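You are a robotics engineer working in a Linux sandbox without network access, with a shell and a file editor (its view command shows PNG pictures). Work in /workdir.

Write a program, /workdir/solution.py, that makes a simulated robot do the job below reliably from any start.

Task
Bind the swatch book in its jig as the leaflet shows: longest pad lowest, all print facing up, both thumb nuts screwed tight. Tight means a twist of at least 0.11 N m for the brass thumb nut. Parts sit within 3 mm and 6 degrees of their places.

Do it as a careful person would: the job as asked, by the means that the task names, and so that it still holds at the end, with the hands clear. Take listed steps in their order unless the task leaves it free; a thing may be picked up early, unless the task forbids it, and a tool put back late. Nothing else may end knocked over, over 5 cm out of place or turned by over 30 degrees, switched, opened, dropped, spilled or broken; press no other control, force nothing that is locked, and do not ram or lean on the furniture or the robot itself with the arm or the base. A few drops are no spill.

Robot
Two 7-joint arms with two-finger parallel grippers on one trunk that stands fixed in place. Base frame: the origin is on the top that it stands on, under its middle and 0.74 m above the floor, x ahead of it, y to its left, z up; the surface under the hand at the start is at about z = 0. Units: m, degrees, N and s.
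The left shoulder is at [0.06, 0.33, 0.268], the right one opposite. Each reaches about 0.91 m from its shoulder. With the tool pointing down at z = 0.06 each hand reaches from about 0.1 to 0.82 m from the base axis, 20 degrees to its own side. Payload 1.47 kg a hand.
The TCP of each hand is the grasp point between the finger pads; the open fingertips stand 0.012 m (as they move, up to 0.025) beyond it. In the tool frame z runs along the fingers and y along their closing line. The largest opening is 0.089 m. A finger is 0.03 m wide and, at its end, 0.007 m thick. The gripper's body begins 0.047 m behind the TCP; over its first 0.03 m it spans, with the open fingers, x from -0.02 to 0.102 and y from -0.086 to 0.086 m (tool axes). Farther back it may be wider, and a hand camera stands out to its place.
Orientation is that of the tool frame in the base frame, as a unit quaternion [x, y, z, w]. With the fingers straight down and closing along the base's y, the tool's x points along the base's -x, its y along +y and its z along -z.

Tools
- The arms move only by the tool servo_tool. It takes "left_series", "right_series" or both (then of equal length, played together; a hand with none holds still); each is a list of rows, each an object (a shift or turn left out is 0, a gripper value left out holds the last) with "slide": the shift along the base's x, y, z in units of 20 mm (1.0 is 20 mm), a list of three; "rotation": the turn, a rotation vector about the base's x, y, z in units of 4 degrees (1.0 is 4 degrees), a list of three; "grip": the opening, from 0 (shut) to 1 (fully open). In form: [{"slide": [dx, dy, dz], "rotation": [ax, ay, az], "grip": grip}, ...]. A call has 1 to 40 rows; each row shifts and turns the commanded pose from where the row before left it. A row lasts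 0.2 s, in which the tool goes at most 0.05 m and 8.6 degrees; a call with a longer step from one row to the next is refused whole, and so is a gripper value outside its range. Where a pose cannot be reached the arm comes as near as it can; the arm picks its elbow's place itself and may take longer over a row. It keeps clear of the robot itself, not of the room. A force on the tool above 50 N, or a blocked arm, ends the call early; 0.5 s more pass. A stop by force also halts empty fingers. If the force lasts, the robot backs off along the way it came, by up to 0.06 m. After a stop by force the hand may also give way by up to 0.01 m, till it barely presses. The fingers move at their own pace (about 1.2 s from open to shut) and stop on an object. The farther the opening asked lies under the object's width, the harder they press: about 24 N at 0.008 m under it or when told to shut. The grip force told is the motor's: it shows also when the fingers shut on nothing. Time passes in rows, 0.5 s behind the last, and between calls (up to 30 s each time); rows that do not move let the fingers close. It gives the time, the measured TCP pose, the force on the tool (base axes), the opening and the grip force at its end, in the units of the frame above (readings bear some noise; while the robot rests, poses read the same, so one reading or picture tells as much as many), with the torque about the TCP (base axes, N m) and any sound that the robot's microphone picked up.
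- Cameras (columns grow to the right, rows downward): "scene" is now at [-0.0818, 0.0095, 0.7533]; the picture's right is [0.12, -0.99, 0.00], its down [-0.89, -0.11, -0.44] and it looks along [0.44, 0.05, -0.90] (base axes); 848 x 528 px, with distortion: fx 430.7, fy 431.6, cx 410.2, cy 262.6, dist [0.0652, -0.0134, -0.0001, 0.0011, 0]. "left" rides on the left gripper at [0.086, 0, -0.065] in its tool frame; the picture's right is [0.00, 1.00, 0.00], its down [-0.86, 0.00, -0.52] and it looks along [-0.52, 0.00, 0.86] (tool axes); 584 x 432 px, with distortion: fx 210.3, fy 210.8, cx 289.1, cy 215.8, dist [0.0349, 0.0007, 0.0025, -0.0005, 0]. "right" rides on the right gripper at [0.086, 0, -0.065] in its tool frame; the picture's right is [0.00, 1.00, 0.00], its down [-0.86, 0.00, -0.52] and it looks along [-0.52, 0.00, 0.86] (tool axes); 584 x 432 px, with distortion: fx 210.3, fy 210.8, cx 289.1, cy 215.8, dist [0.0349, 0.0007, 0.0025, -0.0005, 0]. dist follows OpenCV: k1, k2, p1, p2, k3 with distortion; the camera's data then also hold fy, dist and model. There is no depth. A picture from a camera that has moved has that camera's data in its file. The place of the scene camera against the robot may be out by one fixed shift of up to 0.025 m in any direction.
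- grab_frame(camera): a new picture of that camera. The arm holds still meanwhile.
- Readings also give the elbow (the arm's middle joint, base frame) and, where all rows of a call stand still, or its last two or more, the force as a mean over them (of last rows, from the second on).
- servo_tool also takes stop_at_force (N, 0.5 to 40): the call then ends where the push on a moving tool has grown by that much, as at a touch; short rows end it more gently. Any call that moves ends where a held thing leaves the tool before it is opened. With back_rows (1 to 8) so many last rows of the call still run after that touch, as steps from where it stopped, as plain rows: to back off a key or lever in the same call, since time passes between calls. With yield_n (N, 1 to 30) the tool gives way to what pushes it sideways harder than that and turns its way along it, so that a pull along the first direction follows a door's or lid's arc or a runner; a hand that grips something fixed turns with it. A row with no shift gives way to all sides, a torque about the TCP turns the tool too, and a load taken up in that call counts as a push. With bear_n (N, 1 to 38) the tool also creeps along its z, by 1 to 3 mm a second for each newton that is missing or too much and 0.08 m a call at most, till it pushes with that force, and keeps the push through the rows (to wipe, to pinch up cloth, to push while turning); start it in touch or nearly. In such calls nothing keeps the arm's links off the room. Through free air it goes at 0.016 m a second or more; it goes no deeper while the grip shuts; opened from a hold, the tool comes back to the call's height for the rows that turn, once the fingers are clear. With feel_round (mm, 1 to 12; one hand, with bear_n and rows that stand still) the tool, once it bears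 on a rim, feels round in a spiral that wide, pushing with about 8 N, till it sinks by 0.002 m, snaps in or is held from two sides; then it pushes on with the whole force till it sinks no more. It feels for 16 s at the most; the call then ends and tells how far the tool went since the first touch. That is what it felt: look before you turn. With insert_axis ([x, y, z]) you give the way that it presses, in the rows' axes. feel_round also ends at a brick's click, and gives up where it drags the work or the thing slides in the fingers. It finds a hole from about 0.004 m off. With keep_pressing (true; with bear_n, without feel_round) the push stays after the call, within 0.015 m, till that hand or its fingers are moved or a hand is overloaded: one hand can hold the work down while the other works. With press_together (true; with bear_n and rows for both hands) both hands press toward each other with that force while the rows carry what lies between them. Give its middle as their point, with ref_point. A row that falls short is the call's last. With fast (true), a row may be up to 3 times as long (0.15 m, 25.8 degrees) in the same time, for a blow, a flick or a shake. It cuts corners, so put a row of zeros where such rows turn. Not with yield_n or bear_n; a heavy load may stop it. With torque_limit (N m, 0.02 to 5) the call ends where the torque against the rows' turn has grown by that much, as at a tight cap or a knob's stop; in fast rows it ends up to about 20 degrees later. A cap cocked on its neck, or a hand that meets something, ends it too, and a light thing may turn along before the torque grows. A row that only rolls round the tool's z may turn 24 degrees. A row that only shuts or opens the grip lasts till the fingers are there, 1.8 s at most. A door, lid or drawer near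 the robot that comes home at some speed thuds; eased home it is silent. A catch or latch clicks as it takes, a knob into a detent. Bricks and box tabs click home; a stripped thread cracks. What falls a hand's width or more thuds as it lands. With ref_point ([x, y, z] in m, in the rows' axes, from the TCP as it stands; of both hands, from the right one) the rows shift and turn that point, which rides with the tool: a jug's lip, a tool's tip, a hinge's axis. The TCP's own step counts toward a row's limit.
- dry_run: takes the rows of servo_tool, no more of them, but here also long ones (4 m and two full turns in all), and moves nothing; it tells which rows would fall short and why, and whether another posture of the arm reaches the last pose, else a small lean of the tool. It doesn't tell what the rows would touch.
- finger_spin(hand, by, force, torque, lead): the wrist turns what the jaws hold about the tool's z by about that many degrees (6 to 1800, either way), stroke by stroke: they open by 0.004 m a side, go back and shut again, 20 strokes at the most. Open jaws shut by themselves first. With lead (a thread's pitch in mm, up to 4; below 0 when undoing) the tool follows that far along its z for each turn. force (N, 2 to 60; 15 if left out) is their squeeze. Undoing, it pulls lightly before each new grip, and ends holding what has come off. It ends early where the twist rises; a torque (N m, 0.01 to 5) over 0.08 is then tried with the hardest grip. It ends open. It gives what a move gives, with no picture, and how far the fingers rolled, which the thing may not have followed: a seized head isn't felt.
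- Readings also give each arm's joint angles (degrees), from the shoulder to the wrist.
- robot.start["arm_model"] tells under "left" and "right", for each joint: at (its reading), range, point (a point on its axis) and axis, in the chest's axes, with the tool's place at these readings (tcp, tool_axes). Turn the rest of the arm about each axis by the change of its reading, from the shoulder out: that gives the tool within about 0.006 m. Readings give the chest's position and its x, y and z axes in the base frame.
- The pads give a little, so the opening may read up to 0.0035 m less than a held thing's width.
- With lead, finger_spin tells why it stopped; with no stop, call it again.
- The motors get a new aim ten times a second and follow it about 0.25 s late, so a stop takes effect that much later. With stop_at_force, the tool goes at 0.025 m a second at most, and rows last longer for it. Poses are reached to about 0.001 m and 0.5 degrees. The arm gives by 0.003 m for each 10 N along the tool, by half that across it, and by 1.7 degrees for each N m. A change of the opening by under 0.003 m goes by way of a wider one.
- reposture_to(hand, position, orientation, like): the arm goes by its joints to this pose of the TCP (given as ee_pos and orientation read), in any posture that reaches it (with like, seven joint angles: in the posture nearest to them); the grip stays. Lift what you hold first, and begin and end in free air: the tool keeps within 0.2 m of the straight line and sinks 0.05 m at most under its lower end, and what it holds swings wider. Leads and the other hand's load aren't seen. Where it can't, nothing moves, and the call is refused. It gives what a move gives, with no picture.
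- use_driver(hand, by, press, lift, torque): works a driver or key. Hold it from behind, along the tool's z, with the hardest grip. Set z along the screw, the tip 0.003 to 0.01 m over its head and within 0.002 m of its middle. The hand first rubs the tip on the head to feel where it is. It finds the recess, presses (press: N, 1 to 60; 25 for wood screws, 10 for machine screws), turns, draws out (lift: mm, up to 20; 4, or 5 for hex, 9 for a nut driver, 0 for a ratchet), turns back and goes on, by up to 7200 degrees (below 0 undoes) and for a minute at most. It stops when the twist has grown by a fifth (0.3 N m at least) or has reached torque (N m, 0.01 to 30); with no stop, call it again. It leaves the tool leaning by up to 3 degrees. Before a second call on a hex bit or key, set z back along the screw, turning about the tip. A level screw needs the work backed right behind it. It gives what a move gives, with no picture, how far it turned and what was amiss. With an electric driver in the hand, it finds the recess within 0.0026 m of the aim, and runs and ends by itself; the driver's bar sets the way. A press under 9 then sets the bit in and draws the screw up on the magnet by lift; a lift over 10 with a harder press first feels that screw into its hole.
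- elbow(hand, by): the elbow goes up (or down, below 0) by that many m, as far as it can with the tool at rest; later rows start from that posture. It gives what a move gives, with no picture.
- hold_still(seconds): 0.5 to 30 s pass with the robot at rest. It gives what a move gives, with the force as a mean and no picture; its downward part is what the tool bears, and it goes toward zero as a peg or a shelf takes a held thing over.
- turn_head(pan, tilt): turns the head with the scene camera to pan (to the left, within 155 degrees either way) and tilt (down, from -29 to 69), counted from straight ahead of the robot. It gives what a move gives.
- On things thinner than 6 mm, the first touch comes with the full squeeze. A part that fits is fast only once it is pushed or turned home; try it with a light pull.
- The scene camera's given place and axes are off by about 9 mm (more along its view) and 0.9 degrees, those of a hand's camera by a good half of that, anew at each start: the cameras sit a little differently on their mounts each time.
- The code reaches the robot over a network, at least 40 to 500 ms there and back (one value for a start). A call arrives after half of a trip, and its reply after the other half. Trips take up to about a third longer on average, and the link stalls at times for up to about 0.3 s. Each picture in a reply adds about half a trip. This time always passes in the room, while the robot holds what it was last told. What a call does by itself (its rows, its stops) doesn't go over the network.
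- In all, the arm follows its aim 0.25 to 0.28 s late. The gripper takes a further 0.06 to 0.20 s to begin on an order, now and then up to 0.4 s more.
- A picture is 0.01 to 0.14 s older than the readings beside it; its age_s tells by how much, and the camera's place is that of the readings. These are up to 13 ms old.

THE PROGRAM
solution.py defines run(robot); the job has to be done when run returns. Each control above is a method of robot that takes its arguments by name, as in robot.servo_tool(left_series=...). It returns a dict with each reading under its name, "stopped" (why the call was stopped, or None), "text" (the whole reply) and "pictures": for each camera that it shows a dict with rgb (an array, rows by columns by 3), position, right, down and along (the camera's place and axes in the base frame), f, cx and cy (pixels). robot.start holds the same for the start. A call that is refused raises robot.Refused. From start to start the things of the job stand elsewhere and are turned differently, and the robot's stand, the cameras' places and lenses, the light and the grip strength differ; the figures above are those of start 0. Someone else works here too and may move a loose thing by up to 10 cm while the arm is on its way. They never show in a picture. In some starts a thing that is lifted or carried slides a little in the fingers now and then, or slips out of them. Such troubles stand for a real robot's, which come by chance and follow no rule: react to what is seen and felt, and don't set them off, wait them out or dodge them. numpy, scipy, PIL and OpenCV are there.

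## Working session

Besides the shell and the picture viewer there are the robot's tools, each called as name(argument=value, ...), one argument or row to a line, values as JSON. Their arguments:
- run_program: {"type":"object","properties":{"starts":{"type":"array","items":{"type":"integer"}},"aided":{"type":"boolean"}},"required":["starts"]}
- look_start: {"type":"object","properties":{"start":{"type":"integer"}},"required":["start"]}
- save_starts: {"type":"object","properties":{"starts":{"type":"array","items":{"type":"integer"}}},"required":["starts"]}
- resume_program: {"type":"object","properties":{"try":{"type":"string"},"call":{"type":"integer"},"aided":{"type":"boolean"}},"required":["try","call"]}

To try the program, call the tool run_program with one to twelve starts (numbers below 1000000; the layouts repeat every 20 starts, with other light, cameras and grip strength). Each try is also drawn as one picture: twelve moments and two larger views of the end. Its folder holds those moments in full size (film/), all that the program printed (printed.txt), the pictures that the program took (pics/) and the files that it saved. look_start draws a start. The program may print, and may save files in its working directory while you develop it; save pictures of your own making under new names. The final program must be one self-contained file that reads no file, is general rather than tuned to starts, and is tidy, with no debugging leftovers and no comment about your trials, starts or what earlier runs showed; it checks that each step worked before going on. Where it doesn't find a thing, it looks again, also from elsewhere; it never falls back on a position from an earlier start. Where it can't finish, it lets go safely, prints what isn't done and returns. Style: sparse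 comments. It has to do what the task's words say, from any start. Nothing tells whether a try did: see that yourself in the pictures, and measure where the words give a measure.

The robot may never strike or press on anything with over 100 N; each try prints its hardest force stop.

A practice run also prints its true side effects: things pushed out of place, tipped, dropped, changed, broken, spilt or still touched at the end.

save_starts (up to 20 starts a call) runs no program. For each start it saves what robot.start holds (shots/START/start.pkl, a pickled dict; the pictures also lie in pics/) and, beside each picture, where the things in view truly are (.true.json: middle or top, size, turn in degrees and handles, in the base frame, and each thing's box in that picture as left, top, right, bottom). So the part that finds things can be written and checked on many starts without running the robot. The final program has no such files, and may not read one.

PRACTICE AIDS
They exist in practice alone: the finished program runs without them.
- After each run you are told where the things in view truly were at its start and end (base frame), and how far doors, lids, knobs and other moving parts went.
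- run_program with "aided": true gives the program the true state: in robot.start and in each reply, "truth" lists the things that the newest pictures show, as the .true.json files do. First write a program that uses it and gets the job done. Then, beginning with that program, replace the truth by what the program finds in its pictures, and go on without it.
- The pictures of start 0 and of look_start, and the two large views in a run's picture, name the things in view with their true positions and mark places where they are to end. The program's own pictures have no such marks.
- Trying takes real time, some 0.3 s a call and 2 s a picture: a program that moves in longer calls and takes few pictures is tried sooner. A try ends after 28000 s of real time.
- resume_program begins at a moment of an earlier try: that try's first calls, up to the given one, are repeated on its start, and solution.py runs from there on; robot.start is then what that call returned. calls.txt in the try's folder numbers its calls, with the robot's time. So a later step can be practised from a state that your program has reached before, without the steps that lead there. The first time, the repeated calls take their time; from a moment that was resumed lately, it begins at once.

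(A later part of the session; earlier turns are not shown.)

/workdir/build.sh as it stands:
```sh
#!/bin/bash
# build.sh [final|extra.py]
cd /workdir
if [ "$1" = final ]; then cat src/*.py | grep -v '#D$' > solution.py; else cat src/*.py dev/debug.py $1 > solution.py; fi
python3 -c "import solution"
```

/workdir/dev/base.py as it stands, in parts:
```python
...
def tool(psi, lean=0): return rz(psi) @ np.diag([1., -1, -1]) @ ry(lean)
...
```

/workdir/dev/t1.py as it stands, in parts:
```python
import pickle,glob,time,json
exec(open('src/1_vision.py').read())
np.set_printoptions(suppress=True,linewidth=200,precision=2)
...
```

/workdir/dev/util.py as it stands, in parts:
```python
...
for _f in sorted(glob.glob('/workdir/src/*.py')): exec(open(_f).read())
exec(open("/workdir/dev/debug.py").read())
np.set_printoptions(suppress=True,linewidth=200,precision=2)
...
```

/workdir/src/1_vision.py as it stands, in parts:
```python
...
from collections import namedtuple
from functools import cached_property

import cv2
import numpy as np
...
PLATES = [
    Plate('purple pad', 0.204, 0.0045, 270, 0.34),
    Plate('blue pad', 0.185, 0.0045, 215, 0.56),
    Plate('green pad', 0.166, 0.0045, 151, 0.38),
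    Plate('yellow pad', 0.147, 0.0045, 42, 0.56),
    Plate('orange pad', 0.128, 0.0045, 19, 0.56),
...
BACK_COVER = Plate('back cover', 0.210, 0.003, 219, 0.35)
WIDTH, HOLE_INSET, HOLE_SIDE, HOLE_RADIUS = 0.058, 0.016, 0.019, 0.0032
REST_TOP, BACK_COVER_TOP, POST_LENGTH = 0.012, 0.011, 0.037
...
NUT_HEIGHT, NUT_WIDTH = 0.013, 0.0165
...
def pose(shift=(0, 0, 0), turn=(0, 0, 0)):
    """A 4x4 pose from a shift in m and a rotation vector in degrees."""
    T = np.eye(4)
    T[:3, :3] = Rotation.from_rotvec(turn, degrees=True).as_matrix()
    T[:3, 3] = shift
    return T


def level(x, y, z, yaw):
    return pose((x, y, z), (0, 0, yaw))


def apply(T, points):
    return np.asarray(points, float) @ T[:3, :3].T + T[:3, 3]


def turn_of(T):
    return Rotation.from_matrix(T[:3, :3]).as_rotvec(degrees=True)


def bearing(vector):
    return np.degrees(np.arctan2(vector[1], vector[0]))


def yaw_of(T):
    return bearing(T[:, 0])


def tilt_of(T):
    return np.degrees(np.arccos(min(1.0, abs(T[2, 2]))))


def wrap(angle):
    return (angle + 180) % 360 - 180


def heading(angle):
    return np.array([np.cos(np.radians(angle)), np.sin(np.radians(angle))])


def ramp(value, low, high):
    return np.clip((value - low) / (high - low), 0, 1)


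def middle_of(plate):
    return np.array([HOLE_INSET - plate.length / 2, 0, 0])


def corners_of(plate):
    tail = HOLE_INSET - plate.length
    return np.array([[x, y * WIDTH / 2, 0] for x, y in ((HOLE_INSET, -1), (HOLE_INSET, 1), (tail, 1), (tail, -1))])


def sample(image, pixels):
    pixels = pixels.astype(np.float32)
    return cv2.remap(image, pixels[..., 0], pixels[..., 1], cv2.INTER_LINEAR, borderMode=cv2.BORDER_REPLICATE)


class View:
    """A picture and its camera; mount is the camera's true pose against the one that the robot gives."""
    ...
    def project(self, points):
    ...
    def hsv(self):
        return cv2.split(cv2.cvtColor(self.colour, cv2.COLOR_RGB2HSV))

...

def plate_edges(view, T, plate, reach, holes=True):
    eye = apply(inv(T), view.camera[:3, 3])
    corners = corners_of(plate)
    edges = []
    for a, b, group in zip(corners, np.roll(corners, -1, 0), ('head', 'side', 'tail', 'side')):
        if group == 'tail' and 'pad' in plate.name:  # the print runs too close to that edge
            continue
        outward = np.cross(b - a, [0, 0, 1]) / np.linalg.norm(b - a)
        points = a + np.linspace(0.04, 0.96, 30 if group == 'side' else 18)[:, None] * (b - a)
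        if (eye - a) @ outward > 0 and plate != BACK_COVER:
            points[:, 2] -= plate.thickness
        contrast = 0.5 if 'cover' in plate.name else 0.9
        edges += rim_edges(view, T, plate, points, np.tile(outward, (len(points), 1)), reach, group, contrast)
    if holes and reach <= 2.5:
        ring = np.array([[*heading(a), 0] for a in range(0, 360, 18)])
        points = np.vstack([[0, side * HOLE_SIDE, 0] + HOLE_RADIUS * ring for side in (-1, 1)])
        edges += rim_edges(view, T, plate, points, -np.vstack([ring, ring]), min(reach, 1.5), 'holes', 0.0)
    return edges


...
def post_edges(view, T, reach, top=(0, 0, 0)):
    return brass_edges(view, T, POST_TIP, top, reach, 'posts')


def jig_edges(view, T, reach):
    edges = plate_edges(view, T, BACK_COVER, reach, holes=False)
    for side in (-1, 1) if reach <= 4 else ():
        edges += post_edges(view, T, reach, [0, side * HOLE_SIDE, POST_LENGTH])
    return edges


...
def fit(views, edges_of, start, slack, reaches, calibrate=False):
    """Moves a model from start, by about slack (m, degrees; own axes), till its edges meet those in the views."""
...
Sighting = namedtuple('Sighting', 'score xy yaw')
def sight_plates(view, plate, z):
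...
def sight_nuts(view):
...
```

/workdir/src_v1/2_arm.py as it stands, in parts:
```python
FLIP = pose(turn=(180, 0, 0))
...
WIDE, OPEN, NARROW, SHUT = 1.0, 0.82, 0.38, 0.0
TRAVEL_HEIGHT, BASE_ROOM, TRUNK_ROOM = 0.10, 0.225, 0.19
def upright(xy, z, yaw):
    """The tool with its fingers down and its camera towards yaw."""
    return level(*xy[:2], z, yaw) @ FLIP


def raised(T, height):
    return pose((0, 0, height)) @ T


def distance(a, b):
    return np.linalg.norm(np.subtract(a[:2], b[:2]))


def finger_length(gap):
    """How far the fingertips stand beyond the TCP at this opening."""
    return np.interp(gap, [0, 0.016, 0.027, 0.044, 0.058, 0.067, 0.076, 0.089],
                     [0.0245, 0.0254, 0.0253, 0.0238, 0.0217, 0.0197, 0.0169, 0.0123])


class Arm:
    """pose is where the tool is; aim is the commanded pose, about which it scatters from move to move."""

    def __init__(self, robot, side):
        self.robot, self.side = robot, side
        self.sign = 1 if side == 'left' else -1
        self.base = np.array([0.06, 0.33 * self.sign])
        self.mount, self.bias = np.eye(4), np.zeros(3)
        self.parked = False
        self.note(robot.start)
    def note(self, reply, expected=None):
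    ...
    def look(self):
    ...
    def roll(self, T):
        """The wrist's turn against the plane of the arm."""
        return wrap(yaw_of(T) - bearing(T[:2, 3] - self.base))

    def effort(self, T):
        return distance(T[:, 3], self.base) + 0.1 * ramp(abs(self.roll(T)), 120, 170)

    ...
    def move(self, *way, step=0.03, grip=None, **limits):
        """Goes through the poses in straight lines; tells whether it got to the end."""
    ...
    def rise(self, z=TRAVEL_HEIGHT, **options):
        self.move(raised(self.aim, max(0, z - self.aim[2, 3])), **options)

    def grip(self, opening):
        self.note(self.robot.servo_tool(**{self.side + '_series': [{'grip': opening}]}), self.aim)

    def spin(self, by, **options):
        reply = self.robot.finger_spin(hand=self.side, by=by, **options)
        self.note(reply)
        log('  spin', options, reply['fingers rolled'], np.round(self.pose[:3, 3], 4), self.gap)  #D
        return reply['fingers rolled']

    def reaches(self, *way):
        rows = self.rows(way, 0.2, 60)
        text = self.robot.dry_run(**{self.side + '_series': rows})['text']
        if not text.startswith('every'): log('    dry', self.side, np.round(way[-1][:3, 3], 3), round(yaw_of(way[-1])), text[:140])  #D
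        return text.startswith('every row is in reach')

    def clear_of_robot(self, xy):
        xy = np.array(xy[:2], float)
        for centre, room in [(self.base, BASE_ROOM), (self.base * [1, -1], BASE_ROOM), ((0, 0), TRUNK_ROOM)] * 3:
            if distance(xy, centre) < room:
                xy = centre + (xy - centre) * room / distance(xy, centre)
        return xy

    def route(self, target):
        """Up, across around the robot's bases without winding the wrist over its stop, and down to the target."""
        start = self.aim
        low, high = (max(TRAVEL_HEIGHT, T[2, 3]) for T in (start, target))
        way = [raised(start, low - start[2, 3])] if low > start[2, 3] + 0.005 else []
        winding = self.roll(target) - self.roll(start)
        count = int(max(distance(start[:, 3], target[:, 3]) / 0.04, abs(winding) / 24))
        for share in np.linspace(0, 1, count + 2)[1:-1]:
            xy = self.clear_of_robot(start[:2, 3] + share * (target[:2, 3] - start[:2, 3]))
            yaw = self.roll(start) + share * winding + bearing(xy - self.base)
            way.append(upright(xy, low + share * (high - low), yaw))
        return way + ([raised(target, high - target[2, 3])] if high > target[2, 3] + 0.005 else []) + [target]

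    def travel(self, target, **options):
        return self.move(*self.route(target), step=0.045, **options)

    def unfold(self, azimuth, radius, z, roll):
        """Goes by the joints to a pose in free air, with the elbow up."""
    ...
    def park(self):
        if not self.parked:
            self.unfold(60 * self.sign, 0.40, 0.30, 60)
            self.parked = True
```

View /workdir/v/a.png

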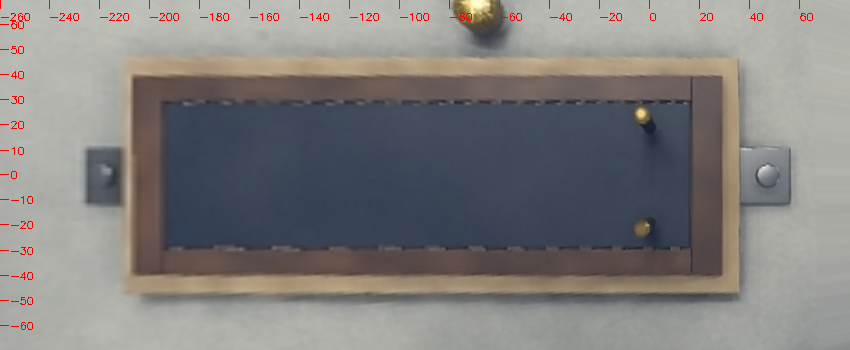

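```bash
cd /workdir && python3 - <<'E'
import re
p='src/1_vision.py'; s=open(p).read()
s=s.replace("from functools import cached_property\n","from functools import cached_property\nfrom itertools import product\n")
s=s.replace('''def plate_edges(view, T, plate, reach, holes=True):
    eye''','''def plate_edges(view, T, plate, reach, holes=True, fingers=np.inf):
    """The outline and holes of a plate, without what lies between fingers that grip it at that x."""
    eye''')
s=s.replace('''        if (eye - a) @ outward > 0 and plate != BACK_COVER:''','''        if group == 'side':
            points = points[abs(points[:, 0] - fingers) > 0.017]
        if (eye - a) @ outward > 0 and plate != BACK_COVER:''')
s=s.replace('''def jig_edges(view, T, reach):
    edges = plate_edges(view, T, BACK_COVER, reach, holes=False)
    for side in (-1, 1) if reach <= 4 else ():
        edges += post_edges(view, T, reach, [0, side * HOLE_SIDE, POST_LENGTH])
    return edges
''','''def both_posts_edges(view, T, reach):
    return [edges for side in (-1, 1) for edges in post_edges(view, T, reach, [0, side * HOLE_SIDE, POST_LENGTH])]


def jig_edges(view, T, reach):
    return plate_edges(view, T, BACK_COVER, reach, holes=False) + (both_posts_edges(view, T, reach) if reach <= 4 else [])
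''')
open(p,'w').write(s)

p='src/2_arm.py'; s=open(p).read()
s=s.replace('''class Arm:
''','''def fingertips(T, *gaps):
    """Points on the ends of both fingers at these openings."""
    return apply(T, [[x, side * (gap / 2 + y), finger_length(gap)]
                     for gap, side, x, y in product(gaps, (-1, 1), (-0.015, 0, 0.015), (0, 0.008))])


def backed(T, length):
    return T @ pose((0, 0, -length))


def spiral(T, press):
    """A way that circles out from a pose while pressing down a little, so that a hole finds over a ledge."""
    return [pose((*(0.0014 * k / 16 * heading(45 * k)), -press)) @ T for k in range(17)]


class Arm:
''')
s=s.replace('''    def spin(self, by, **options):''','''    def feel_in(self):
        """Bears down and feels round for a hole; tells whether that came to a stop."""
        self.note(self.robot.servo_tool(**{self.side + '_series': [{}] * 3}, bear_n=8, feel_round=3, insert_axis=[0, 0, -1]))
        return bool(self.stopped)

    def spin(self, by, **options):''')
s=s.replace('''    def route(self, target):
        """Up, across around the robot's bases without winding the wrist over its stop, and down to the target."""
        start = self.aim
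        low, high = (max(TRAVEL_HEIGHT, T[2, 3]) for T in (start, target))''','''    def route(self, target, floor=lambda xy: TRAVEL_HEIGHT):
        """Up, across around the robot's bases without winding the wrist over its stop, and down to the target."""
        start = self.aim
        low, high = (max(floor(T[:2, 3]), T[2, 3]) for T in (start, target))''')
s=s.replace('''            way.append(upright(xy, low + share * (high - low), yaw))''','''            way.append(upright(xy, max(floor(xy), low + share * (high - low) * (max(low, high) > TRAVEL_HEIGHT)), yaw))''')
open(p,'w').write(s)
E
cat > src/3_job.py <<'E'


class Setback(Exception):
    """A step did not work."""


class Lost(Setback):
    """A thing is nowhere to be seen."""


LOOK_HEIGHT, LOOK_LIMIT = 0.13, 0.50
FINE = [10, 6, 4, 2.5, 2, 1.5]
PITCH, SNUG, TIGHT = 0.8, 0.14, 0.18
JIG_X, JIG_Y = (-0.215, 0.038), 0.049


def lying(plate, xy, yaw, z):
    return level(*xy, z, yaw) @ pose(-middle_of(plate))


def along(yaw, wanted):
    """The direction of a line that is nearer to the wanted one."""
    return wanted + wrap(2 * (yaw - wanted)) / 2


def turned(T, point, turn=(0, 0, 0), shift=(0, 0, 0)):
    """A pose turned about one of its own points, and shifted, in its own axes."""
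    return T @ pose(np.add(point, shift), turn) @ pose(-np.asarray(point))


def fit_plate(view, plate, start, slack, reaches=FINE, fingers=np.inf):
    return fit([view], lambda v, T, reach: plate_edges(v, T, plate, reach, fingers=fingers), start, slack, reaches)


def fit_upright(views, edges_of, start, slack=0.003, rise=1e-5, reaches=FINE[1:]):
    return fit(views, edges_of, start, [slack, slack, rise, 0.01, 0.01, 0.01], reaches)


def merit(found, marks='holes'):
    return found.support.get('side', 0) + found.support.get(marks, 0)


def best_of(fits, score, enough):
    """The first fit that scores enough, else the best one."""
    best = None
    for found in fits:
        best = found if best is None or score(found) > score(best) else best
        if score(best) >= enough:
            break
    return best


def grasp_of(plate, T, x):
    """The tool's pose for gripping across a plate at x, with the camera towards its holes."""
    spot = T @ pose((x, 0, 0))
    if tilt_of(T) < 3:
        spot = level(*spot[:3, 3], yaw_of(T))
    maybe_piled = 'pad' in plate.name and spot[2, 3] > REST_TOP + plate.thickness + 0.003
    depth = plate.thickness + (0 if maybe_piled else 0.0015)
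    return spot @ pose((0, 0, finger_length(WIDTH) - depth)) @ FLIP


def clutter(view, T, near, far):
    """How much that is not bare table lies where the fingers come down, from near to far beside the tool."""
    spots = [[x, side * y, 0] for side in (-1, 1) for x in np.linspace(-0.02, 0.02, 9) for y in np.linspace(near, far, 8)]
    pixels = view.project(apply(level(*T[:2, 3], 0.006, yaw_of(T)), spots))
    weights = 1 + 3 * (np.abs(spots)[:, 1] < (near + far) / 2)
    return np.average(ramp(sample(view.hsv[1], pixels[None])[0], 0.14, 0.26), weights=weights)


class Job:
    def __init__(self, robot):
        self.robot = robot
        self.arms = [Arm(robot, 'left'), Arm(robot, 'right')]
        self.views, self.lookouts = [], 0
        self.jigs, self.hints, self.blocked = {}, {}, []
        self.bound, self.tight = [], set()
        self.nuts = {}
        self.carried = None

    @property
    def stack(self):
        return sum(plate.thickness for plate in self.bound)

    @property
    def jig(self):
        return next(iter(self.jigs.values()))

    # Getting about and finding things

    def go(self, arm, target, **options):
        for other in self.arms:
            if other is not arm:
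                other.park()
        if arm.parked or abs(arm.joints[2]) > 35:
            arm.unfold(np.clip(bearing(target[:2, 3] - arm.base), -45, 45), 0.33, 0.24, np.clip(arm.roll(target), -160, 160))
        return arm.travel(target, **options)

    def hands_for(self, xy, yaw):
        return sorted(self.arms, key=lambda arm: arm.effort(upright(xy, 0, yaw)))

    def look_at(self, arm, xy, yaw, z=LOOK_HEIGHT, grip=OPEN):
        self.go(arm, upright(arm.clear_of_robot([min(xy[0], LOOK_LIMIT), xy[1]]), z, yaw), grip=grip)
        return arm.look()

    def look_around(self):
        """New pictures of the table by the head and both hands, each time from another place."""
        x, y, yaw = [(0.33, 0.29, 90), (0.30, 0.10, 90), (0.30, 0.52, 90), (0.36, 0.20, 10)][self.lookouts % 4]
        self.lookouts += 1
        for arm in self.arms:
            arm.park()
        self.views = [View(self.robot.grab_frame(camera='scene')['pictures']['scene'])]
        for arm in self.arms:
            self.views.append(self.look_at(arm, (x, y * arm.sign), yaw, 0.30, WIDE))

    def search(self, name, sight, examine):
        """Examines the sightings of a thing, the best first, and looks around anew till one is confirmed."""
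        for lap in range(5):
            if lap or not self.views:
                self.look_around()
            sightings = sorted((s for view in self.views for s in sight(view)), key=lambda s: -s.score)
            if name in self.hints:
                sightings.insert(0, self.hints.pop(name))
            tried = []
            for seen in sightings:
                if len(tried) < 4 and 0.03 < seen.xy[0] < 0.72 and all(distance(seen.xy, xy) > 0.04 for xy in tried):
                    tried.append(seen.xy)
                    log(name, 'lap', lap, round(seen.score, 2), np.round(seen.xy, 3), round(seen.yaw))  #D
                    found = examine(seen)
                    if found:
                        return found
        raise Lost(f'the {name} was not found')

    def attempt(self, step, *arguments, tries=9):
        for remaining in reversed(range(tries)):
            try:
                return step(*arguments)
            except (Setback, self.robot.Refused) as trouble:
                print(f'Setback: {trouble}')
                log(f'SETBACK {trouble}')  #D
                self.let_go()
                if not remaining or isinstance(trouble, Lost):
                    raise Setback(str(trouble))

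    def let_go(self):
        """Puts what a hand still carries back where it came from, and lifts the hands clear."""
        if self.carried:
            (arm, grasp, opening), self.carried = self.carried, None
            if arm.gap > 0.008:
                arm.travel(backed(grasp, 0.04))
                arm.move(grasp, step=0.003, stop_at_force=4)
            arm.grip(opening)
        for arm in self.arms:
            if arm.aim[2, 3] < TRAVEL_HEIGHT - 0.01:
                arm.rise()

    def check_hold(self, arm, name, width):
        if arm.gap < width - 0.005:
            (_, _, opening), self.carried = self.carried, None
            self.hints[name] = Sighting(1, arm.pose[:2, 3], yaw_of(arm.pose))
            arm.grip(opening)
            raise Setback(f'the {name} slipped out of the fingers')

    # The jig

    def find_jig(self):
        sight = lambda view: sight_plates(view, BACK_COVER, BACK_COVER_TOP)
        guess = self.search('back cover', sight, self.examine_jig)
        for arm in reversed(self.arms):
            self.attempt(self.calibrate, arm, guess, tries=3)

    def jig_in(self, view, xy):
        fits = [fit([view], jig_edges, lying(BACK_COVER, seen.xy, seen.yaw + turn, BACK_COVER_TOP),
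                    [0.008, 0.008, 1e-4, 0.05, 0.05, 3], FINE[:4])
                for seen in sight_plates(view, BACK_COVER, BACK_COVER_TOP)[:2] if distance(seen.xy, xy) < 0.06
                for turn in (0, 180)]
        for found in fits: show('  jig?', found)  #D
        fits = [found for found in fits if found.support.get('side', 0) > 0.5 and found.support.get('posts', 0) > 0.15]
        return max(fits, key=lambda found: found.support['posts']).pose if fits else None

    def examine_jig(self, seen):
        found = self.jig_in(self.look_at(self.arms[1], seen.xy, along(seen.yaw, 90), 0.15), seen.xy)
        return None if found is None else [found]

    def calibrate(self, arm, guess):
        """Measures the posts and how the hand's camera sits on its mount, from five places."""
        jig, views = guess[0], []
        for back, z, turn in ((0.07, 0.15, 0), (0.04, 0.12, -80), (-0.01, 0.09, 0), (0.04, 0.085, 0), (0.08, 0.085, 0)):
            yaw = yaw_of(jig) + turn
            views.append(self.look_at(arm, jig[:2, 3] - back * heading(yaw), yaw, z))
            if len(views) == 1:
                found = self.jig_in(views[0], apply(jig, middle_of(BACK_COVER)))
                jig = jig if found is None else found
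        found = fit(views, jig_edges, jig, [0.008, 0.008, 1e-4, 0.05, 0.05, 3], [20, 14] + FINE, calibrate=True)
        show('jig ' + arm.side, found); log('  mount', np.round(found.mount[:3, 3] * 1e3, 2), np.round(turn_of(found.mount), 2))  #D
        if min(found.support.get('side', 0), found.support.get('head', 0), 1.5 * found.support.get('posts', 0)) < 0.6:
            raise Setback(f'the {arm.side} camera could not measure the posts')
        arm.mount, self.jigs[arm] = found.mount, found.pose

    def track_posts(self, arm, view):
        """The book has some play in the jig."""
        found = fit_upright([view], both_posts_edges, self.jigs[arm], 0.001, reaches=FINE[2:])
        log('  posts', np.round((inv(self.jigs[arm]) @ found.pose)[:2, 3] * 1e3, 2), brief(found))  #D
        if found.support.get('posts', 0) > 0.75:
            shift = pose((inv(self.jigs[arm]) @ found.pose)[:3, 3] * [1, 1, 0])
            self.jigs = {hand: jig @ shift for hand, jig in self.jigs.items()}

    def off_jig(self, xy):
        """The shortest way from the jig's outline to a place, in the jig's axes."""
        x, y, _ = apply(inv(self.jig), [*xy[:2], 0])
        return np.array([x - np.clip(x, *JIG_X), y - np.clip(y, -JIG_Y, JIG_Y)])

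    def lack(self, points):
        """How much higher these points would have to be to clear the table, the jig and the book."""
        x, y, _ = apply(inv(self.jig), points).T
        ground = BACK_COVER_TOP * ((x > JIG_X[0]) & (x < JIG_X[1]) & (abs(y) < JIG_Y))
        for plate in self.bound:
            ground += plate.thickness * (abs(x - middle_of(plate)[0]) < plate.length / 2 + 0.002) * (abs(y) < WIDTH / 2 + 0.002)
        ground[(abs(x) < 0.012) & (abs(abs(y) - HOLE_SIDE) < 0.009)] = BACK_COVER_TOP + POST_LENGTH
        return max(0.0, (ground + 0.0005 - points[:, 2]).max())

    # Pads and cover

    def on_posts(self, plate, T):
        error = inv(self.jig) @ T
        return np.linalg.norm(error[:2, 3]) < 0.004 and abs(yaw_of(error)) < 5 and error[2, 3] - plate.thickness < POST_LENGTH - 0.003

    def find_plate(self, plate):
        top = REST_TOP + plate.thickness
        return self.search(plate.name, lambda view: sight_plates(view, plate, top), lambda seen: self.examine_plate(plate, seen))

    def plate_in(self, view, plate, xy):
        """The pose of a plate near a place; it may lie flat, or aslant on other things."""
        def fits():
            for z, tilts in ((REST_TOP + plate.thickness, [(0, 0, 0)]), (0.03, [(0, 0, 0), (25, 0, 0), (-25, 0, 0)]),
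                             (0.045, [(0, -12, 0), (0, 12, 0)])):
                for seen in [s for s in sight_plates(view, plate, z) if distance(s.xy, xy) < 0.2][:1]:
                    for tilt in tilts:
                        starts = (turned(lying(plate, seen.xy, seen.yaw + turn, z), middle_of(plate), tilt) for turn in (0, 180))
                        yield max((fit_plate(view, plate, start, [0.006, 0.006, 0.012, 5, 5, 3], [14] + FINE) for start in starts), key=score)

        score = lambda found: merit(found, 'head' if self.on_posts(plate, found.pose) else 'holes')
        found = best_of(fits(), score, 1.6)
        if found: show('  hover', found)  #D
        return found.pose if found and score(found) > 1.3 and found.pose[2, 3] < 0.08 else None

    def examine_plate(self, plate, seen):
        for z in (LOOK_HEIGHT, LOOK_HEIGHT, 0.17, 0.11):
            yaw = along(seen.yaw, yaw_of(self.jig))
            arm = self.hands_for(seen.xy, yaw)[0]
            view = self.look_at(arm, seen.xy, yaw, z)
            near = [s for s in sight_plates(view, plate, REST_TOP + plate.thickness) if distance(s.xy, seen.xy) < 0.2]
            if not near:
                return None
            seen = near[0]
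            T = self.plate_in(view, plate, seen.xy)
            if T is not None:
                self.hints[plate.name] = Sighting(1, apply(T, middle_of(plate))[:2], yaw_of(T))
                return arm, T, view

    def slide(self, arm, plate, T, view, shift):
        """Slides a plate with the fingertips, after any plate that is in its way."""
        middle = apply(T, middle_of(plate))
        outward = shift / np.linalg.norm(shift)
        for other in PLATES[len(self.bound):]:
            for seen in sight_plates(view, other, middle[2])[:other != plate]:
                ahead, aside = (seen.xy - middle[:2]) @ outward, (seen.xy - middle[:2]) @ T[:2, 0]
                lacking = np.linalg.norm(shift) + WIDTH + 0.024 - ahead
                if seen.score > 0.4 and ahead > WIDTH and abs(aside) < 0.1 and lacking > 0.004:
                    return self.slide(*self.sighted(other), outward * (lacking + 0.006))
        log('  slide', plate.name, np.round(shift, 3))  #D
        self.go(arm, upright(arm.clear_of_robot(middle), LOOK_HEIGHT, yaw_of(T)), grip=SHUT)
        wrist = (middle[:2] - arm.base) / distance(middle, arm.base)
        wrist = T[:2, 1] * np.sign(T[:2, 1] @ wrist)
        for lean in (0, 25, 35, 45):
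            touch = backed(pose(middle, lean * np.array([-wrist[1], wrist[0], 0])) @ level(0, 0, 0, yaw_of(T)) @ FLIP, finger_length(0))
            way = [raised(backed(touch, 0.05), 0.02), raised(touch, 0.014)]
            if arm.reaches(*way, touch, pose((*shift, 0)) @ touch):
                break
        else:
            raise Setback(f'the {plate.name} is out of reach')
        arm.move(*way)
        if not arm.move(raised(touch, -0.004), step=0.0015, stop_at_force=2.5):
            pressed = raised(arm.aim, -0.0012)
            arm.move(pressed, pose((*shift, 0)) @ pressed, step=0.005, **({'bear_n': 4} if tilt_of(T) > 3 else {}))
            log('  dragged', arm.force)  #D
        arm.move(raised(backed(arm.aim, 0.02), 0.03))
        self.hints[plate.name] = Sighting(1, middle[:2] + shift, yaw_of(T))
        self.blocked = []

    def sighted(self, plate):
        arm, T, view = self.find_plate(plate)
        return arm, plate, T, view

    def plan_grasp(self, plate, T, view):
        """The grasp nearest to a plate's middle that has room for the fingers, if there is one."""
        T = raised(T, max(0, plate.thickness - apply(T, corners_of(plate))[:, 2].min()))
        choices = []
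        for offset in np.arange(-0.024, 0.061, 0.012):
            x = middle_of(plate)[0] + offset
            grasp = grasp_of(plate, T, x)
            grasp = raised(grasp, self.lack(fingertips(grasp, WIDTH, 0.066, 0.073)))
            bite = -apply(inv(T), fingertips(grasp, WIDTH))[:, 2].mean()
            if -0.088 < x < -0.026 and bite > 0.002 and all(distance(grasp[:, 3], xy) > 0.02 for xy in self.blocked):
                choices.append((abs(offset) + 10 * max(0, 0.004 - bite), len(choices), grasp))
        return min(choices)[2] if choices else None

    def way_out(self, plate, T, view):
        """The shift that frees a plate whose sides the fingers cannot get at."""
        middle, sideways = apply(T, middle_of(plate)), heading(yaw_of(T) + 90)
        if np.linalg.norm(self.off_jig(middle)) < 0.08:
            away = self.off_jig(middle) + [0, 1e-6 * apply(inv(self.jig), middle)[1]]
            return self.jig[:2, :2] @ away / np.linalg.norm(away) * max(0.03, 0.06 - np.linalg.norm(away))
        crowding = lambda shift: clutter(view, level(*(middle[:2] + 1.5 * shift), 0, yaw_of(T)), 0, 0.015)
        return min((0.03 * sideways, -0.03 * sideways), key=crowding)

    def pick_plate(self, arm, plate, T, view):
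        """Grips a plate and gives its pose in the hand, or nothing where it first had to be slid."""
        grasp = self.plan_grasp(plate, T, view)
        if grasp is None:
            return self.slide(arm, plate, T, view, self.way_out(plate, T, view))
        if not arm.reaches(*arm.route(backed(grasp, 0.035)), grasp):
            offset = grasp[:2, 3] - arm.base
            if np.linalg.norm(offset) < 0.21:
                outward = T[:2, 1] * np.sign(T[:2, 1] @ offset)
                needed = np.sqrt(0.21 ** 2 - min(0.2, abs(T[:2, 0] @ offset)) ** 2) - outward @ offset
                return self.slide(arm, plate, T, view, outward * np.clip(needed, 0.02, 0.1))
            arm = next(other for other in self.arms if other is not arm)
            self.look_at(arm, grasp[:2, 3], yaw_of(T))
            if not arm.reaches(*arm.route(backed(grasp, 0.035)), grasp):
                self.blocked.append(grasp[:2, 3])
                raise Setback(f'the {plate.name} is out of reach')
        for _ in range(3):
            arm.travel(backed(grasp, 0.035), grip=OPEN)
            found = fit_plate(arm.look(), plate, T, [0.003, 0.003, 0.004, 2, 2, 2], [16] + FINE)
            show('  low', found)  #D
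            if merit(found) < 1.15:
                raise Setback(f'the {plate.name} has moved')
            before, T = grasp, found.pose
            grasp = self.plan_grasp(plate, T, view)
            if grasp is None:
                return self.slide(arm, plate, T, view, self.way_out(plate, T, view))
            if distance(grasp[:, 3], before[:, 3]) < 0.006:
                break
        arm.move(backed(grasp, 0.018))
        arm.move(grasp, step=0.004, stop_at_force=5)
        if arm.pose[2, 3] < grasp[2, 3] + 0.002:
            arm.grip(0.5)
        if abs(arm.gap - WIDTH) > 0.004:
            self.blocked.append(grasp[:2, 3])
            arm.grip(OPEN)
            arm.move(backed(grasp, 0.035))
            raise Setback(f'the {plate.name} was not gripped')
        self.carried, self.blocked = (arm, grasp, OPEN), []
        held = inv(arm.pose) @ T
        if tilt_of(T) > 3:
            top = max(corners_of(plate), key=lambda corner: apply(T, corner)[2])
            arm.move(level(*apply(T, top), yaw_of(T)) @ pose(-top) @ inv(held), step=0.01)
        return arm, held

    def in_hand(self, arm, plate, held, marks='holes'):
        """Measures how the plate sits in the fingers now."""
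        view = arm.look()
        self.check_hold(arm, plate.name, WIDTH)
        between = inv(held)[:3, 3] * [1, 0, 0]
        starts = (turned(arm.pose @ held, between, (0, pitch, 0), (slide, 0, 0))
                  for slide, pitch in [(0, 0), (0.008, 0), (-0.008, 0), (0, 10), (0, -10), (0, 22), (0, -22)])
        found = best_of((fit_plate(view, plate, start, [0.006, 0.002, 0.006, 1.5, 6, 1], [24, 16] + FINE, between[0]) for start in starts),
                        lambda found: merit(found, marks), 1.45)
        now = inv(arm.pose) @ found.pose
        log('  held', np.round((FLIP @ now @ pose(between))[:3, 3] * 1e3, 1), np.round(turn_of(FLIP @ now), 1), 'off', np.round((inv(self.jigs[arm]) @ found.pose)[:3, 3] * 1e3, 1), brief(found), arm.gap)  #D
        if merit(found, marks) < 1.1 or tilt_of(now) > 15:
            raise Setback(f'the {plate.name} sits badly in the fingers')
        return now

    def thread(self, arm, held, plate):
        """Carries a plate over the posts, lowers it down them and lets go."""
        at = lambda height: raised(self.jigs[arm], height + plate.thickness) @ inv(held)
        height = lambda: (inv(self.jigs[arm]) @ arm.pose @ held)[2, 3] - plate.thickness
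        for _ in range(4):
            arm.move(*arm.route(at(POST_LENGTH + 0.03)))
            held = self.in_hand(arm, plate, held)
            if arm.stopped or not all(arm.move(at(POST_LENGTH + above)) for above in (0.014, 0.01)):
                continue
            held = self.in_hand(arm, plate, held)
            if not all(arm.move(at(POST_LENGTH + above)) for above in (0.006, 0.003)):
                self.check_hold(arm, plate.name, WIDTH)
                continue
            arm.move(at(self.stack + 0.001), step=0.002, stop_at_force=3.5)
            for _ in range(3):
                log('  down to', round(height() * 1e3, 1), round((height() - self.stack) * 1e3, 1), arm.force)  #D
                self.check_hold(arm, plate.name, WIDTH)
                if height() < self.stack + 0.0025:
                    break
                arm.move(*spiral(arm.aim, 0.001), at(self.stack + 0.001), step=0.002, stop_at_force=5)
            held = self.in_hand(arm, plate, held, 'head')
            if self.on_posts(plate, arm.pose @ held):
                log('  release at', round((height() - self.stack) * 1e3, 1), arm.force)  #D
                self.carried = None
                return arm.grip(OPEN)
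        raise Setback(f'the {plate.name} did not go onto the posts')

    def bind(self, plate):
        for _ in range(8):
            arm, T, view = self.find_plate(plate)
            if self.on_posts(plate, T):
                break
            picked = self.pick_plate(arm, plate, T, view)
            if picked:
                arm = picked[0]
                self.thread(*picked, plate)
                break
        else:
            raise Setback(f'the {plate.name} could not be got at')
        self.seat(arm, plate)
        self.bound.append(plate)

    def press_home(self, arm, place):
        """Works a plate down the posts with the fingertips; tells whether it is felt to lie on the stack."""
        touch = upright(apply(place, [-0.021, 0, 0]), place[2, 3] + finger_length(0), yaw_of(place))
        arm.move(raised(touch, TRAVEL_HEIGHT - touch[2, 3]), grip=SHUT)
        arm.grip(SHUT)
        for lap in range(4):
            arm.move(*(spiral(arm.aim, 0.002) if lap else []), raised(touch, -0.003), step=0.003, stop_at_force=12 if lap else 5)
            log('  pressed to', round((arm.pose[2, 3] - touch[2, 3]) * 1e3, 1), arm.force)  #D
            if arm.pose[2, 3] < touch[2, 3] + 0.0012:
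                break
        home = arm.pose[2, 3] < touch[2, 3] + 0.0012
        arm.rise()
        return home

    def seat(self, arm, plate):
        """Checks that the plate lies flat and straight on the stack, and puts that right."""
        middle, felt = middle_of(plate), False
        self.hints[plate.name] = Sighting(1, apply(self.jig, middle)[:2], yaw_of(self.jig))
        for remaining in (3, 2, 1, 0):
            view = self.look_at(arm, apply(self.jigs[arm], middle), yaw_of(self.jigs[arm]), TRAVEL_HEIGHT)
            self.track_posts(arm, view)
            place = raised(self.jigs[arm], self.stack + plate.thickness)
            found = fit_plate(view, plate, place, [0.003, 0.003, 0.006, 1.5, 3, 2], [16] + FINE)
            T = found.pose if merit(found, 'head') > 1.3 else self.plate_in(view, plate, apply(place, middle))
            log('  seat', np.round((inv(place) @ found.pose)[:3, 3] * 1e3, 1), np.round(turn_of(inv(place) @ found.pose), 1), brief(found))  #D
            if T is None or not self.on_posts(plate, T):
                break
            error = inv(place) @ T
            if not felt and (error[2, 3] > 0.0025 or plate == PLATES[-1]):
                felt = self.press_home(arm, place)
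            elif abs(yaw_of(error)) * plate.length > 0.16 and remaining:
                self.square(arm, place, middle[0], 0.004)
            else:
                return
        raise Setback(f'the {plate.name} is not seated on the stack')

    def square(self, arm, top, x, depth):
        """Squeezes the sides of the stack, so deep under its top, to line the plates up."""
        grasp = top @ pose((x, 0, finger_length(WIDTH) - depth)) @ FLIP
        self.go(arm, raised(grasp, depth + 0.008), grip=OPEN)
        if arm.move(grasp, step=0.004, stop_at_force=5):
            arm.grip(0.6)
            arm.grip(OPEN)
        arm.rise()

    # Thumb nuts

    def loose_nuts(self, view):
        sightings = [seen for seen in sight_nuts(view) if self.off_jig(seen.xy).any()]
        return [seen._replace(score=seen.score * (1 - 0.5 * ramp(seen.xy[0], 0.5, 0.6))) for seen in sightings]

    def examine_nut(self, seen):
        """A nut on the table is in the same place from two viewpoints; a picture of one is not."""
        arm = self.hands_for(seen.xy, 90)[0]
        before = None
        for back, z in ((0.0, LOOK_HEIGHT), (0.06, 0.12), (0.02, LOOK_HEIGHT), (0.07, 0.12)):
            view = self.look_at(arm, seen.xy - [0, back], 90, z, WIDE)
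            near = sorted(self.loose_nuts(view), key=lambda s: distance(s.xy, seen.xy))
            fits = [fit_upright([view], nut_edges, level(*s.xy, 0, 0)) for s in near[:3] if distance(s.xy, seen.xy) < 0.14]
            for found in fits: show('  nut?', found)  #D
            fits = [found.pose for found in fits if found.support.get('nut', 0) > 0.55]
            if not fits:
                return None
            if before is not None and distance(fits[0][:, 3], before[:, 3]) < 0.002:
                self.hints['thumb nut'] = Sighting(1, fits[0][:2, 3], 0)
                return fits[0], view
            before, seen = fits[0], Sighting(1, fits[0][:2, 3], 0)

    def nut_grasps(self, T, view):
        """Hands and poses for gripping a nut, the roomiest first; close to its base an arm has to lean."""
        choices = []
        for arm, yaw, lean in product(self.arms, range(0, 360, 30), (0, 12, 24)):
            tips = level(*T[:2, 3], T[2, 3] + max(0.004, 0.001 + 0.015 * np.sin(np.radians(lean))), yaw)
            grasp = backed(tips @ pose(turn=(0, lean, 0)) @ FLIP, finger_length(NUT_WIDTH))
            camera, wrist = apply(grasp, [[0.1, 0, 0], [0, 0, -0.2]])
            cramped = ramp(camera[0], 0.44, 0.62) + ramp(distance(camera, arm.clear_of_robot(camera)), 0, 0.15)
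            cramped += 3 * ramp(distance(wrist, arm.base), 0.225, 0.17) + ramp(abs(arm.roll(grasp)), 150, 175)
            body = apply(grasp, [[x, y, -0.04] for x in np.arange(0.02, 0.11, 0.01) for y in np.arange(-0.04, 0.05, 0.01)])
            struck = self.lack(np.vstack([body, fingertips(grasp, NUT_WIDTH, 0.034)])) > 0
            cost = arm.effort(grasp) + 3 * clutter(view, grasp, 0.018, 0.046) + 0.5 * cramped + 0.008 * lean + 2 * struck
            choices.append((cost, arm, grasp))
        choices.sort(key=lambda choice: choice[0])
        first = choices[0][1]
        return [c[1:] for c in choices if c[1] is first][:10] + [c[1:] for c in choices if c[1] is not first][:6]

    def pick_nut(self):
        T, view = self.search('thumb nut', self.loose_nuts, self.examine_nut)
        for arm, grasp in self.nut_grasps(T, view):
            if arm.parked:
                self.look_at(arm, T[:2, 3], yaw_of(grasp))
            if arm.reaches(*arm.route(backed(grasp, 0.08)), grasp):
                break
        else:
            raise Setback('the thumb nut is out of reach')
        log('  nut grasp', arm.side, round(yaw_of(grasp)), round(tilt_of(grasp)), round(float(clutter(view, grasp, 0.018, 0.046)), 2))  #D
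        arm.travel(backed(grasp, 0.08), grip=NARROW)
        for above in (0.025, 0.012, 0.0):
            if not arm.move(backed(grasp, above), step=0.005, stop_at_force=5):
                raise Setback('the hand met something at the thumb nut')
            found = fit_upright([arm.look()], nut_edges, T)
            show('  nut', found)  #D
            if found.support.get('nut', 0) < 0.45 or distance(found.pose[:, 3], T[:, 3]) > 0.005:
                raise Setback('the thumb nut has moved')
            grasp, T = pose((*(found.pose - T)[:2, 3], 0)) @ grasp, found.pose
        held = inv(arm.pose) @ level(*T[:3, 3], yaw_of(grasp))
        held[1, 3] = 0
        arm.grip(SHUT)
        if abs(arm.gap - NUT_WIDTH) > 0.0025:
            arm.grip(NARROW)
            raise Setback('the thumb nut was not gripped')
        self.carried = arm, grasp, NARROW
        return arm, held

    def post(self, arm, side):
        return self.jigs[arm] @ pose((0, side * HOLE_SIDE, POST_LENGTH))

    def put_nut(self, side):
        """Sets a nut on the tip of its post and gives the hand that did so."""
        arm, held = self.pick_nut()
        at = lambda x, z: post @ pose((x, 0, z)) @ inv(held)
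        floor = lambda xy: TRAVEL_HEIGHT - 0.045 * ramp(np.linalg.norm(self.off_jig(xy)), 0.03, 0.07)
        for turn in (0, -50, 50, -90):
            post = self.post(arm, side) @ pose(turn=(0, 0, turn))
            if arm.reaches(*arm.route(at(-0.012, 0.02), floor), at(0, 0)):
                break
        arm.move(*arm.route(at(-0.012, 0.02), floor), step=0.02)
        view = arm.look()
        self.check_hold(arm, 'thumb nut', NUT_WIDTH)
        found = fit_upright([view], post_edges, post, 0.001, reaches=FINE[2:])
        log('  post', np.round((inv(post) @ found.pose)[:2, 3] * 1e3, 2), brief(found))  #D
        if found.support.get('posts', 0) > 0.6:
            post = found.pose
        for z in (0.01, 0.006, 0.003, -0.003):
            arm.move(at(0, z), step=0.01 if z > 0 else 0.001)
            self.check_hold(arm, 'thumb nut', NUT_WIDTH)
        # A nut that has caught must not be lifted again: it would take the book along.
        log('  nut depth', np.round((inv(post) @ arm.pose @ held)[:3, 3] * 1e3, 2), arm.force)  #D
        if (post - arm.pose @ held)[2, 3] < 0.0018 and not arm.feel_in():
            raise Setback('the thumb nut did not go onto its post')
        log('  nut depth', np.round((inv(post) @ arm.pose @ held)[:3, 3] * 1e3, 2), arm.force)  #D
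        self.carried = None
        self.hints['thumb nut'] = Sighting(1, post[:2, 3], 0)
        if tilt_of(arm.pose) > 3:
            arm.grip(NARROW)
            arm.move(backed(arm.aim, 0.03))
        return arm

    def nut_gap(self, arm, side):
        """How far a nut on that post stands above the front cover, if there is one."""
        post = self.post(arm, side)
        view = self.look_at(arm, post[:2, 3], yaw_of(post), TRAVEL_HEIGHT, WIDE)
        seat = raised(post, self.stack - POST_LENGTH)
        found = best_of((fit_upright([view], nut_edges, raised(seat, gap), 0.0003, 0.004) for gap in (0, 0.004)),
                        lambda found: found.support.get('nut', 0), 0.8)
        log('  nut gap', np.round((inv(seat) @ found.pose)[:3, 3] * 1e3, 2), brief(found))  #D
        if found.support.get('nut', 0) > 0.55 and distance(found.pose[:, 3], post[:, 3]) < 0.003:
            return found.pose[2, 3] - seat[2, 3]

    def screw(self, arm, side, torque, calls):
        """Turns a nut; tells whether the twist rose to the torque."""
        post = self.post(arm, side)
        lowest = self.jigs[arm][2, 3] + self.stack + finger_length(NUT_WIDTH) + 0.004
        if distance(arm.aim[:, 3], post[:, 3]) > 0.005 or arm.aim[2, 3] > lowest + 0.015:
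            self.go(arm, upright(post[:2, 3], lowest + 0.018, yaw_of(post)), grip=NARROW)
            arm.move(upright(post[:2, 3], lowest, yaw_of(post)), step=0.005, stop_at_force=5)
        for _ in range(calls):
            arm.spin(900, torque=torque, lead=PITCH)
            if arm.stopped:
                break
            arm.move(upright(post[:2, 3], max(lowest, arm.aim[2, 3]), yaw_of(arm.aim)))
        risen = 'rose' in (arm.stopped or '')
        arm.rise(grip=NARROW)
        return risen

    def fasten(self, side):
        arm = self.nuts.get(side)
        if arm is None or self.nut_gap(arm, side) is None:
            self.nuts[side] = arm or self.hands_for(self.jig[:2, 3], yaw_of(self.jig))[0]
            arm = self.nuts[side] = self.put_nut(side)
        risen = self.screw(arm, side, SNUG, 5)
        gap = self.nut_gap(arm, side)
        if not risen or gap is None or gap > 0.0025:
            raise Setback('the thumb nut is not screwed down')
        self.hints.pop('thumb nut', None)

    def tighten(self, side):
        arm = self.nuts[side]
        if not (self.screw(arm, side, TIGHT, 1) or self.screw(arm, side, SNUG, 1)):
            raise Setback('the thumb nut did not become tight')
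        self.tight.add(side)

    def run(self):
        try:
            self.find_jig()
            for plate in PLATES:
                self.attempt(self.bind, plate)
            for side in (-1, 1):
                self.attempt(self.fasten, side)
            for side in (1, -1):
                self.attempt(self.tighten, side, tries=2)
            print('The swatch book is bound and both thumb nuts are tight.')
        except Setback as trouble:
            missing = [f'placing the {plate.name}' for plate in PLATES[len(self.bound):]]
            missing += [f'tightening {2 - len(self.tight)} of the 2 thumb nuts']
            print(f'Stopped: {trouble}. Not done: {", ".join(missing)}.')
        for arm in self.arms:
            arm.park()


def run(robot):
    Job(robot).run()
E
cat > dev/debug.py <<'E'


np.set_printoptions(suppress=True, linewidth=220)
def log(*a):
    with open('log.txt', 'a') as f: print(*a, file=f)
def brief(F): return ' '.join(f'{k[:2]}{v:.2f}' for k, v in F.support.items())
def show(name, F):
    log(name, np.round(F.pose[:3, 3] * 1e3, 1), np.round(turn_of(inv(level(0, 0, 0, yaw_of(F.pose))) @ F.pose)[:2], 1), round(yaw_of(F.pose), 1), brief(F))
E
sed -i 's|^exec(open("/workdir/dev/debug.py").read())|exec(open("/workdir/dev/debug.py").read()); log=print|' dev/util.py
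./build.sh && echo ok
```

```text
ok
```

```bash
cd /workdir && python3 - <<'E'
p='src/2_arm.py'; s=open(p).read()
a=s.index("    def route("); b=s.index("    def travel(")
s=s[:a]+'''    def route(self, target, floor=lambda xy: TRAVEL_HEIGHT):
        """Up, across around the robot's bases without winding the wrist over its stop, and down to the target."""
        start = self.aim
        first, last = (floor(T[:2, 3]) - T[2, 3] for T in (start, target))
        way = [raised(start, first)] if first > 0.005 else []
        winding = self.roll(target) - self.roll(start)
        count = int(max(distance(start[:, 3], target[:, 3]) / 0.04, abs(winding) / 24))
        for share in np.linspace(0, 1, count + 2)[1:-1]:
            xy = self.clear_of_robot(start[:2, 3] + share * (target[:2, 3] - start[:2, 3]))
            yaw = self.roll(start) + share * winding + bearing(xy - self.base)
            way.append(upright(xy, floor(xy) - (1 - share) * min(first, 0) - share * min(last, 0), yaw))
        return way + ([raised(target, last)] if last > 0.005 else []) + [target]

'''+s[b:]
open(p,'w').write(s)
E
./build.sh
```

```text
(no output)
```

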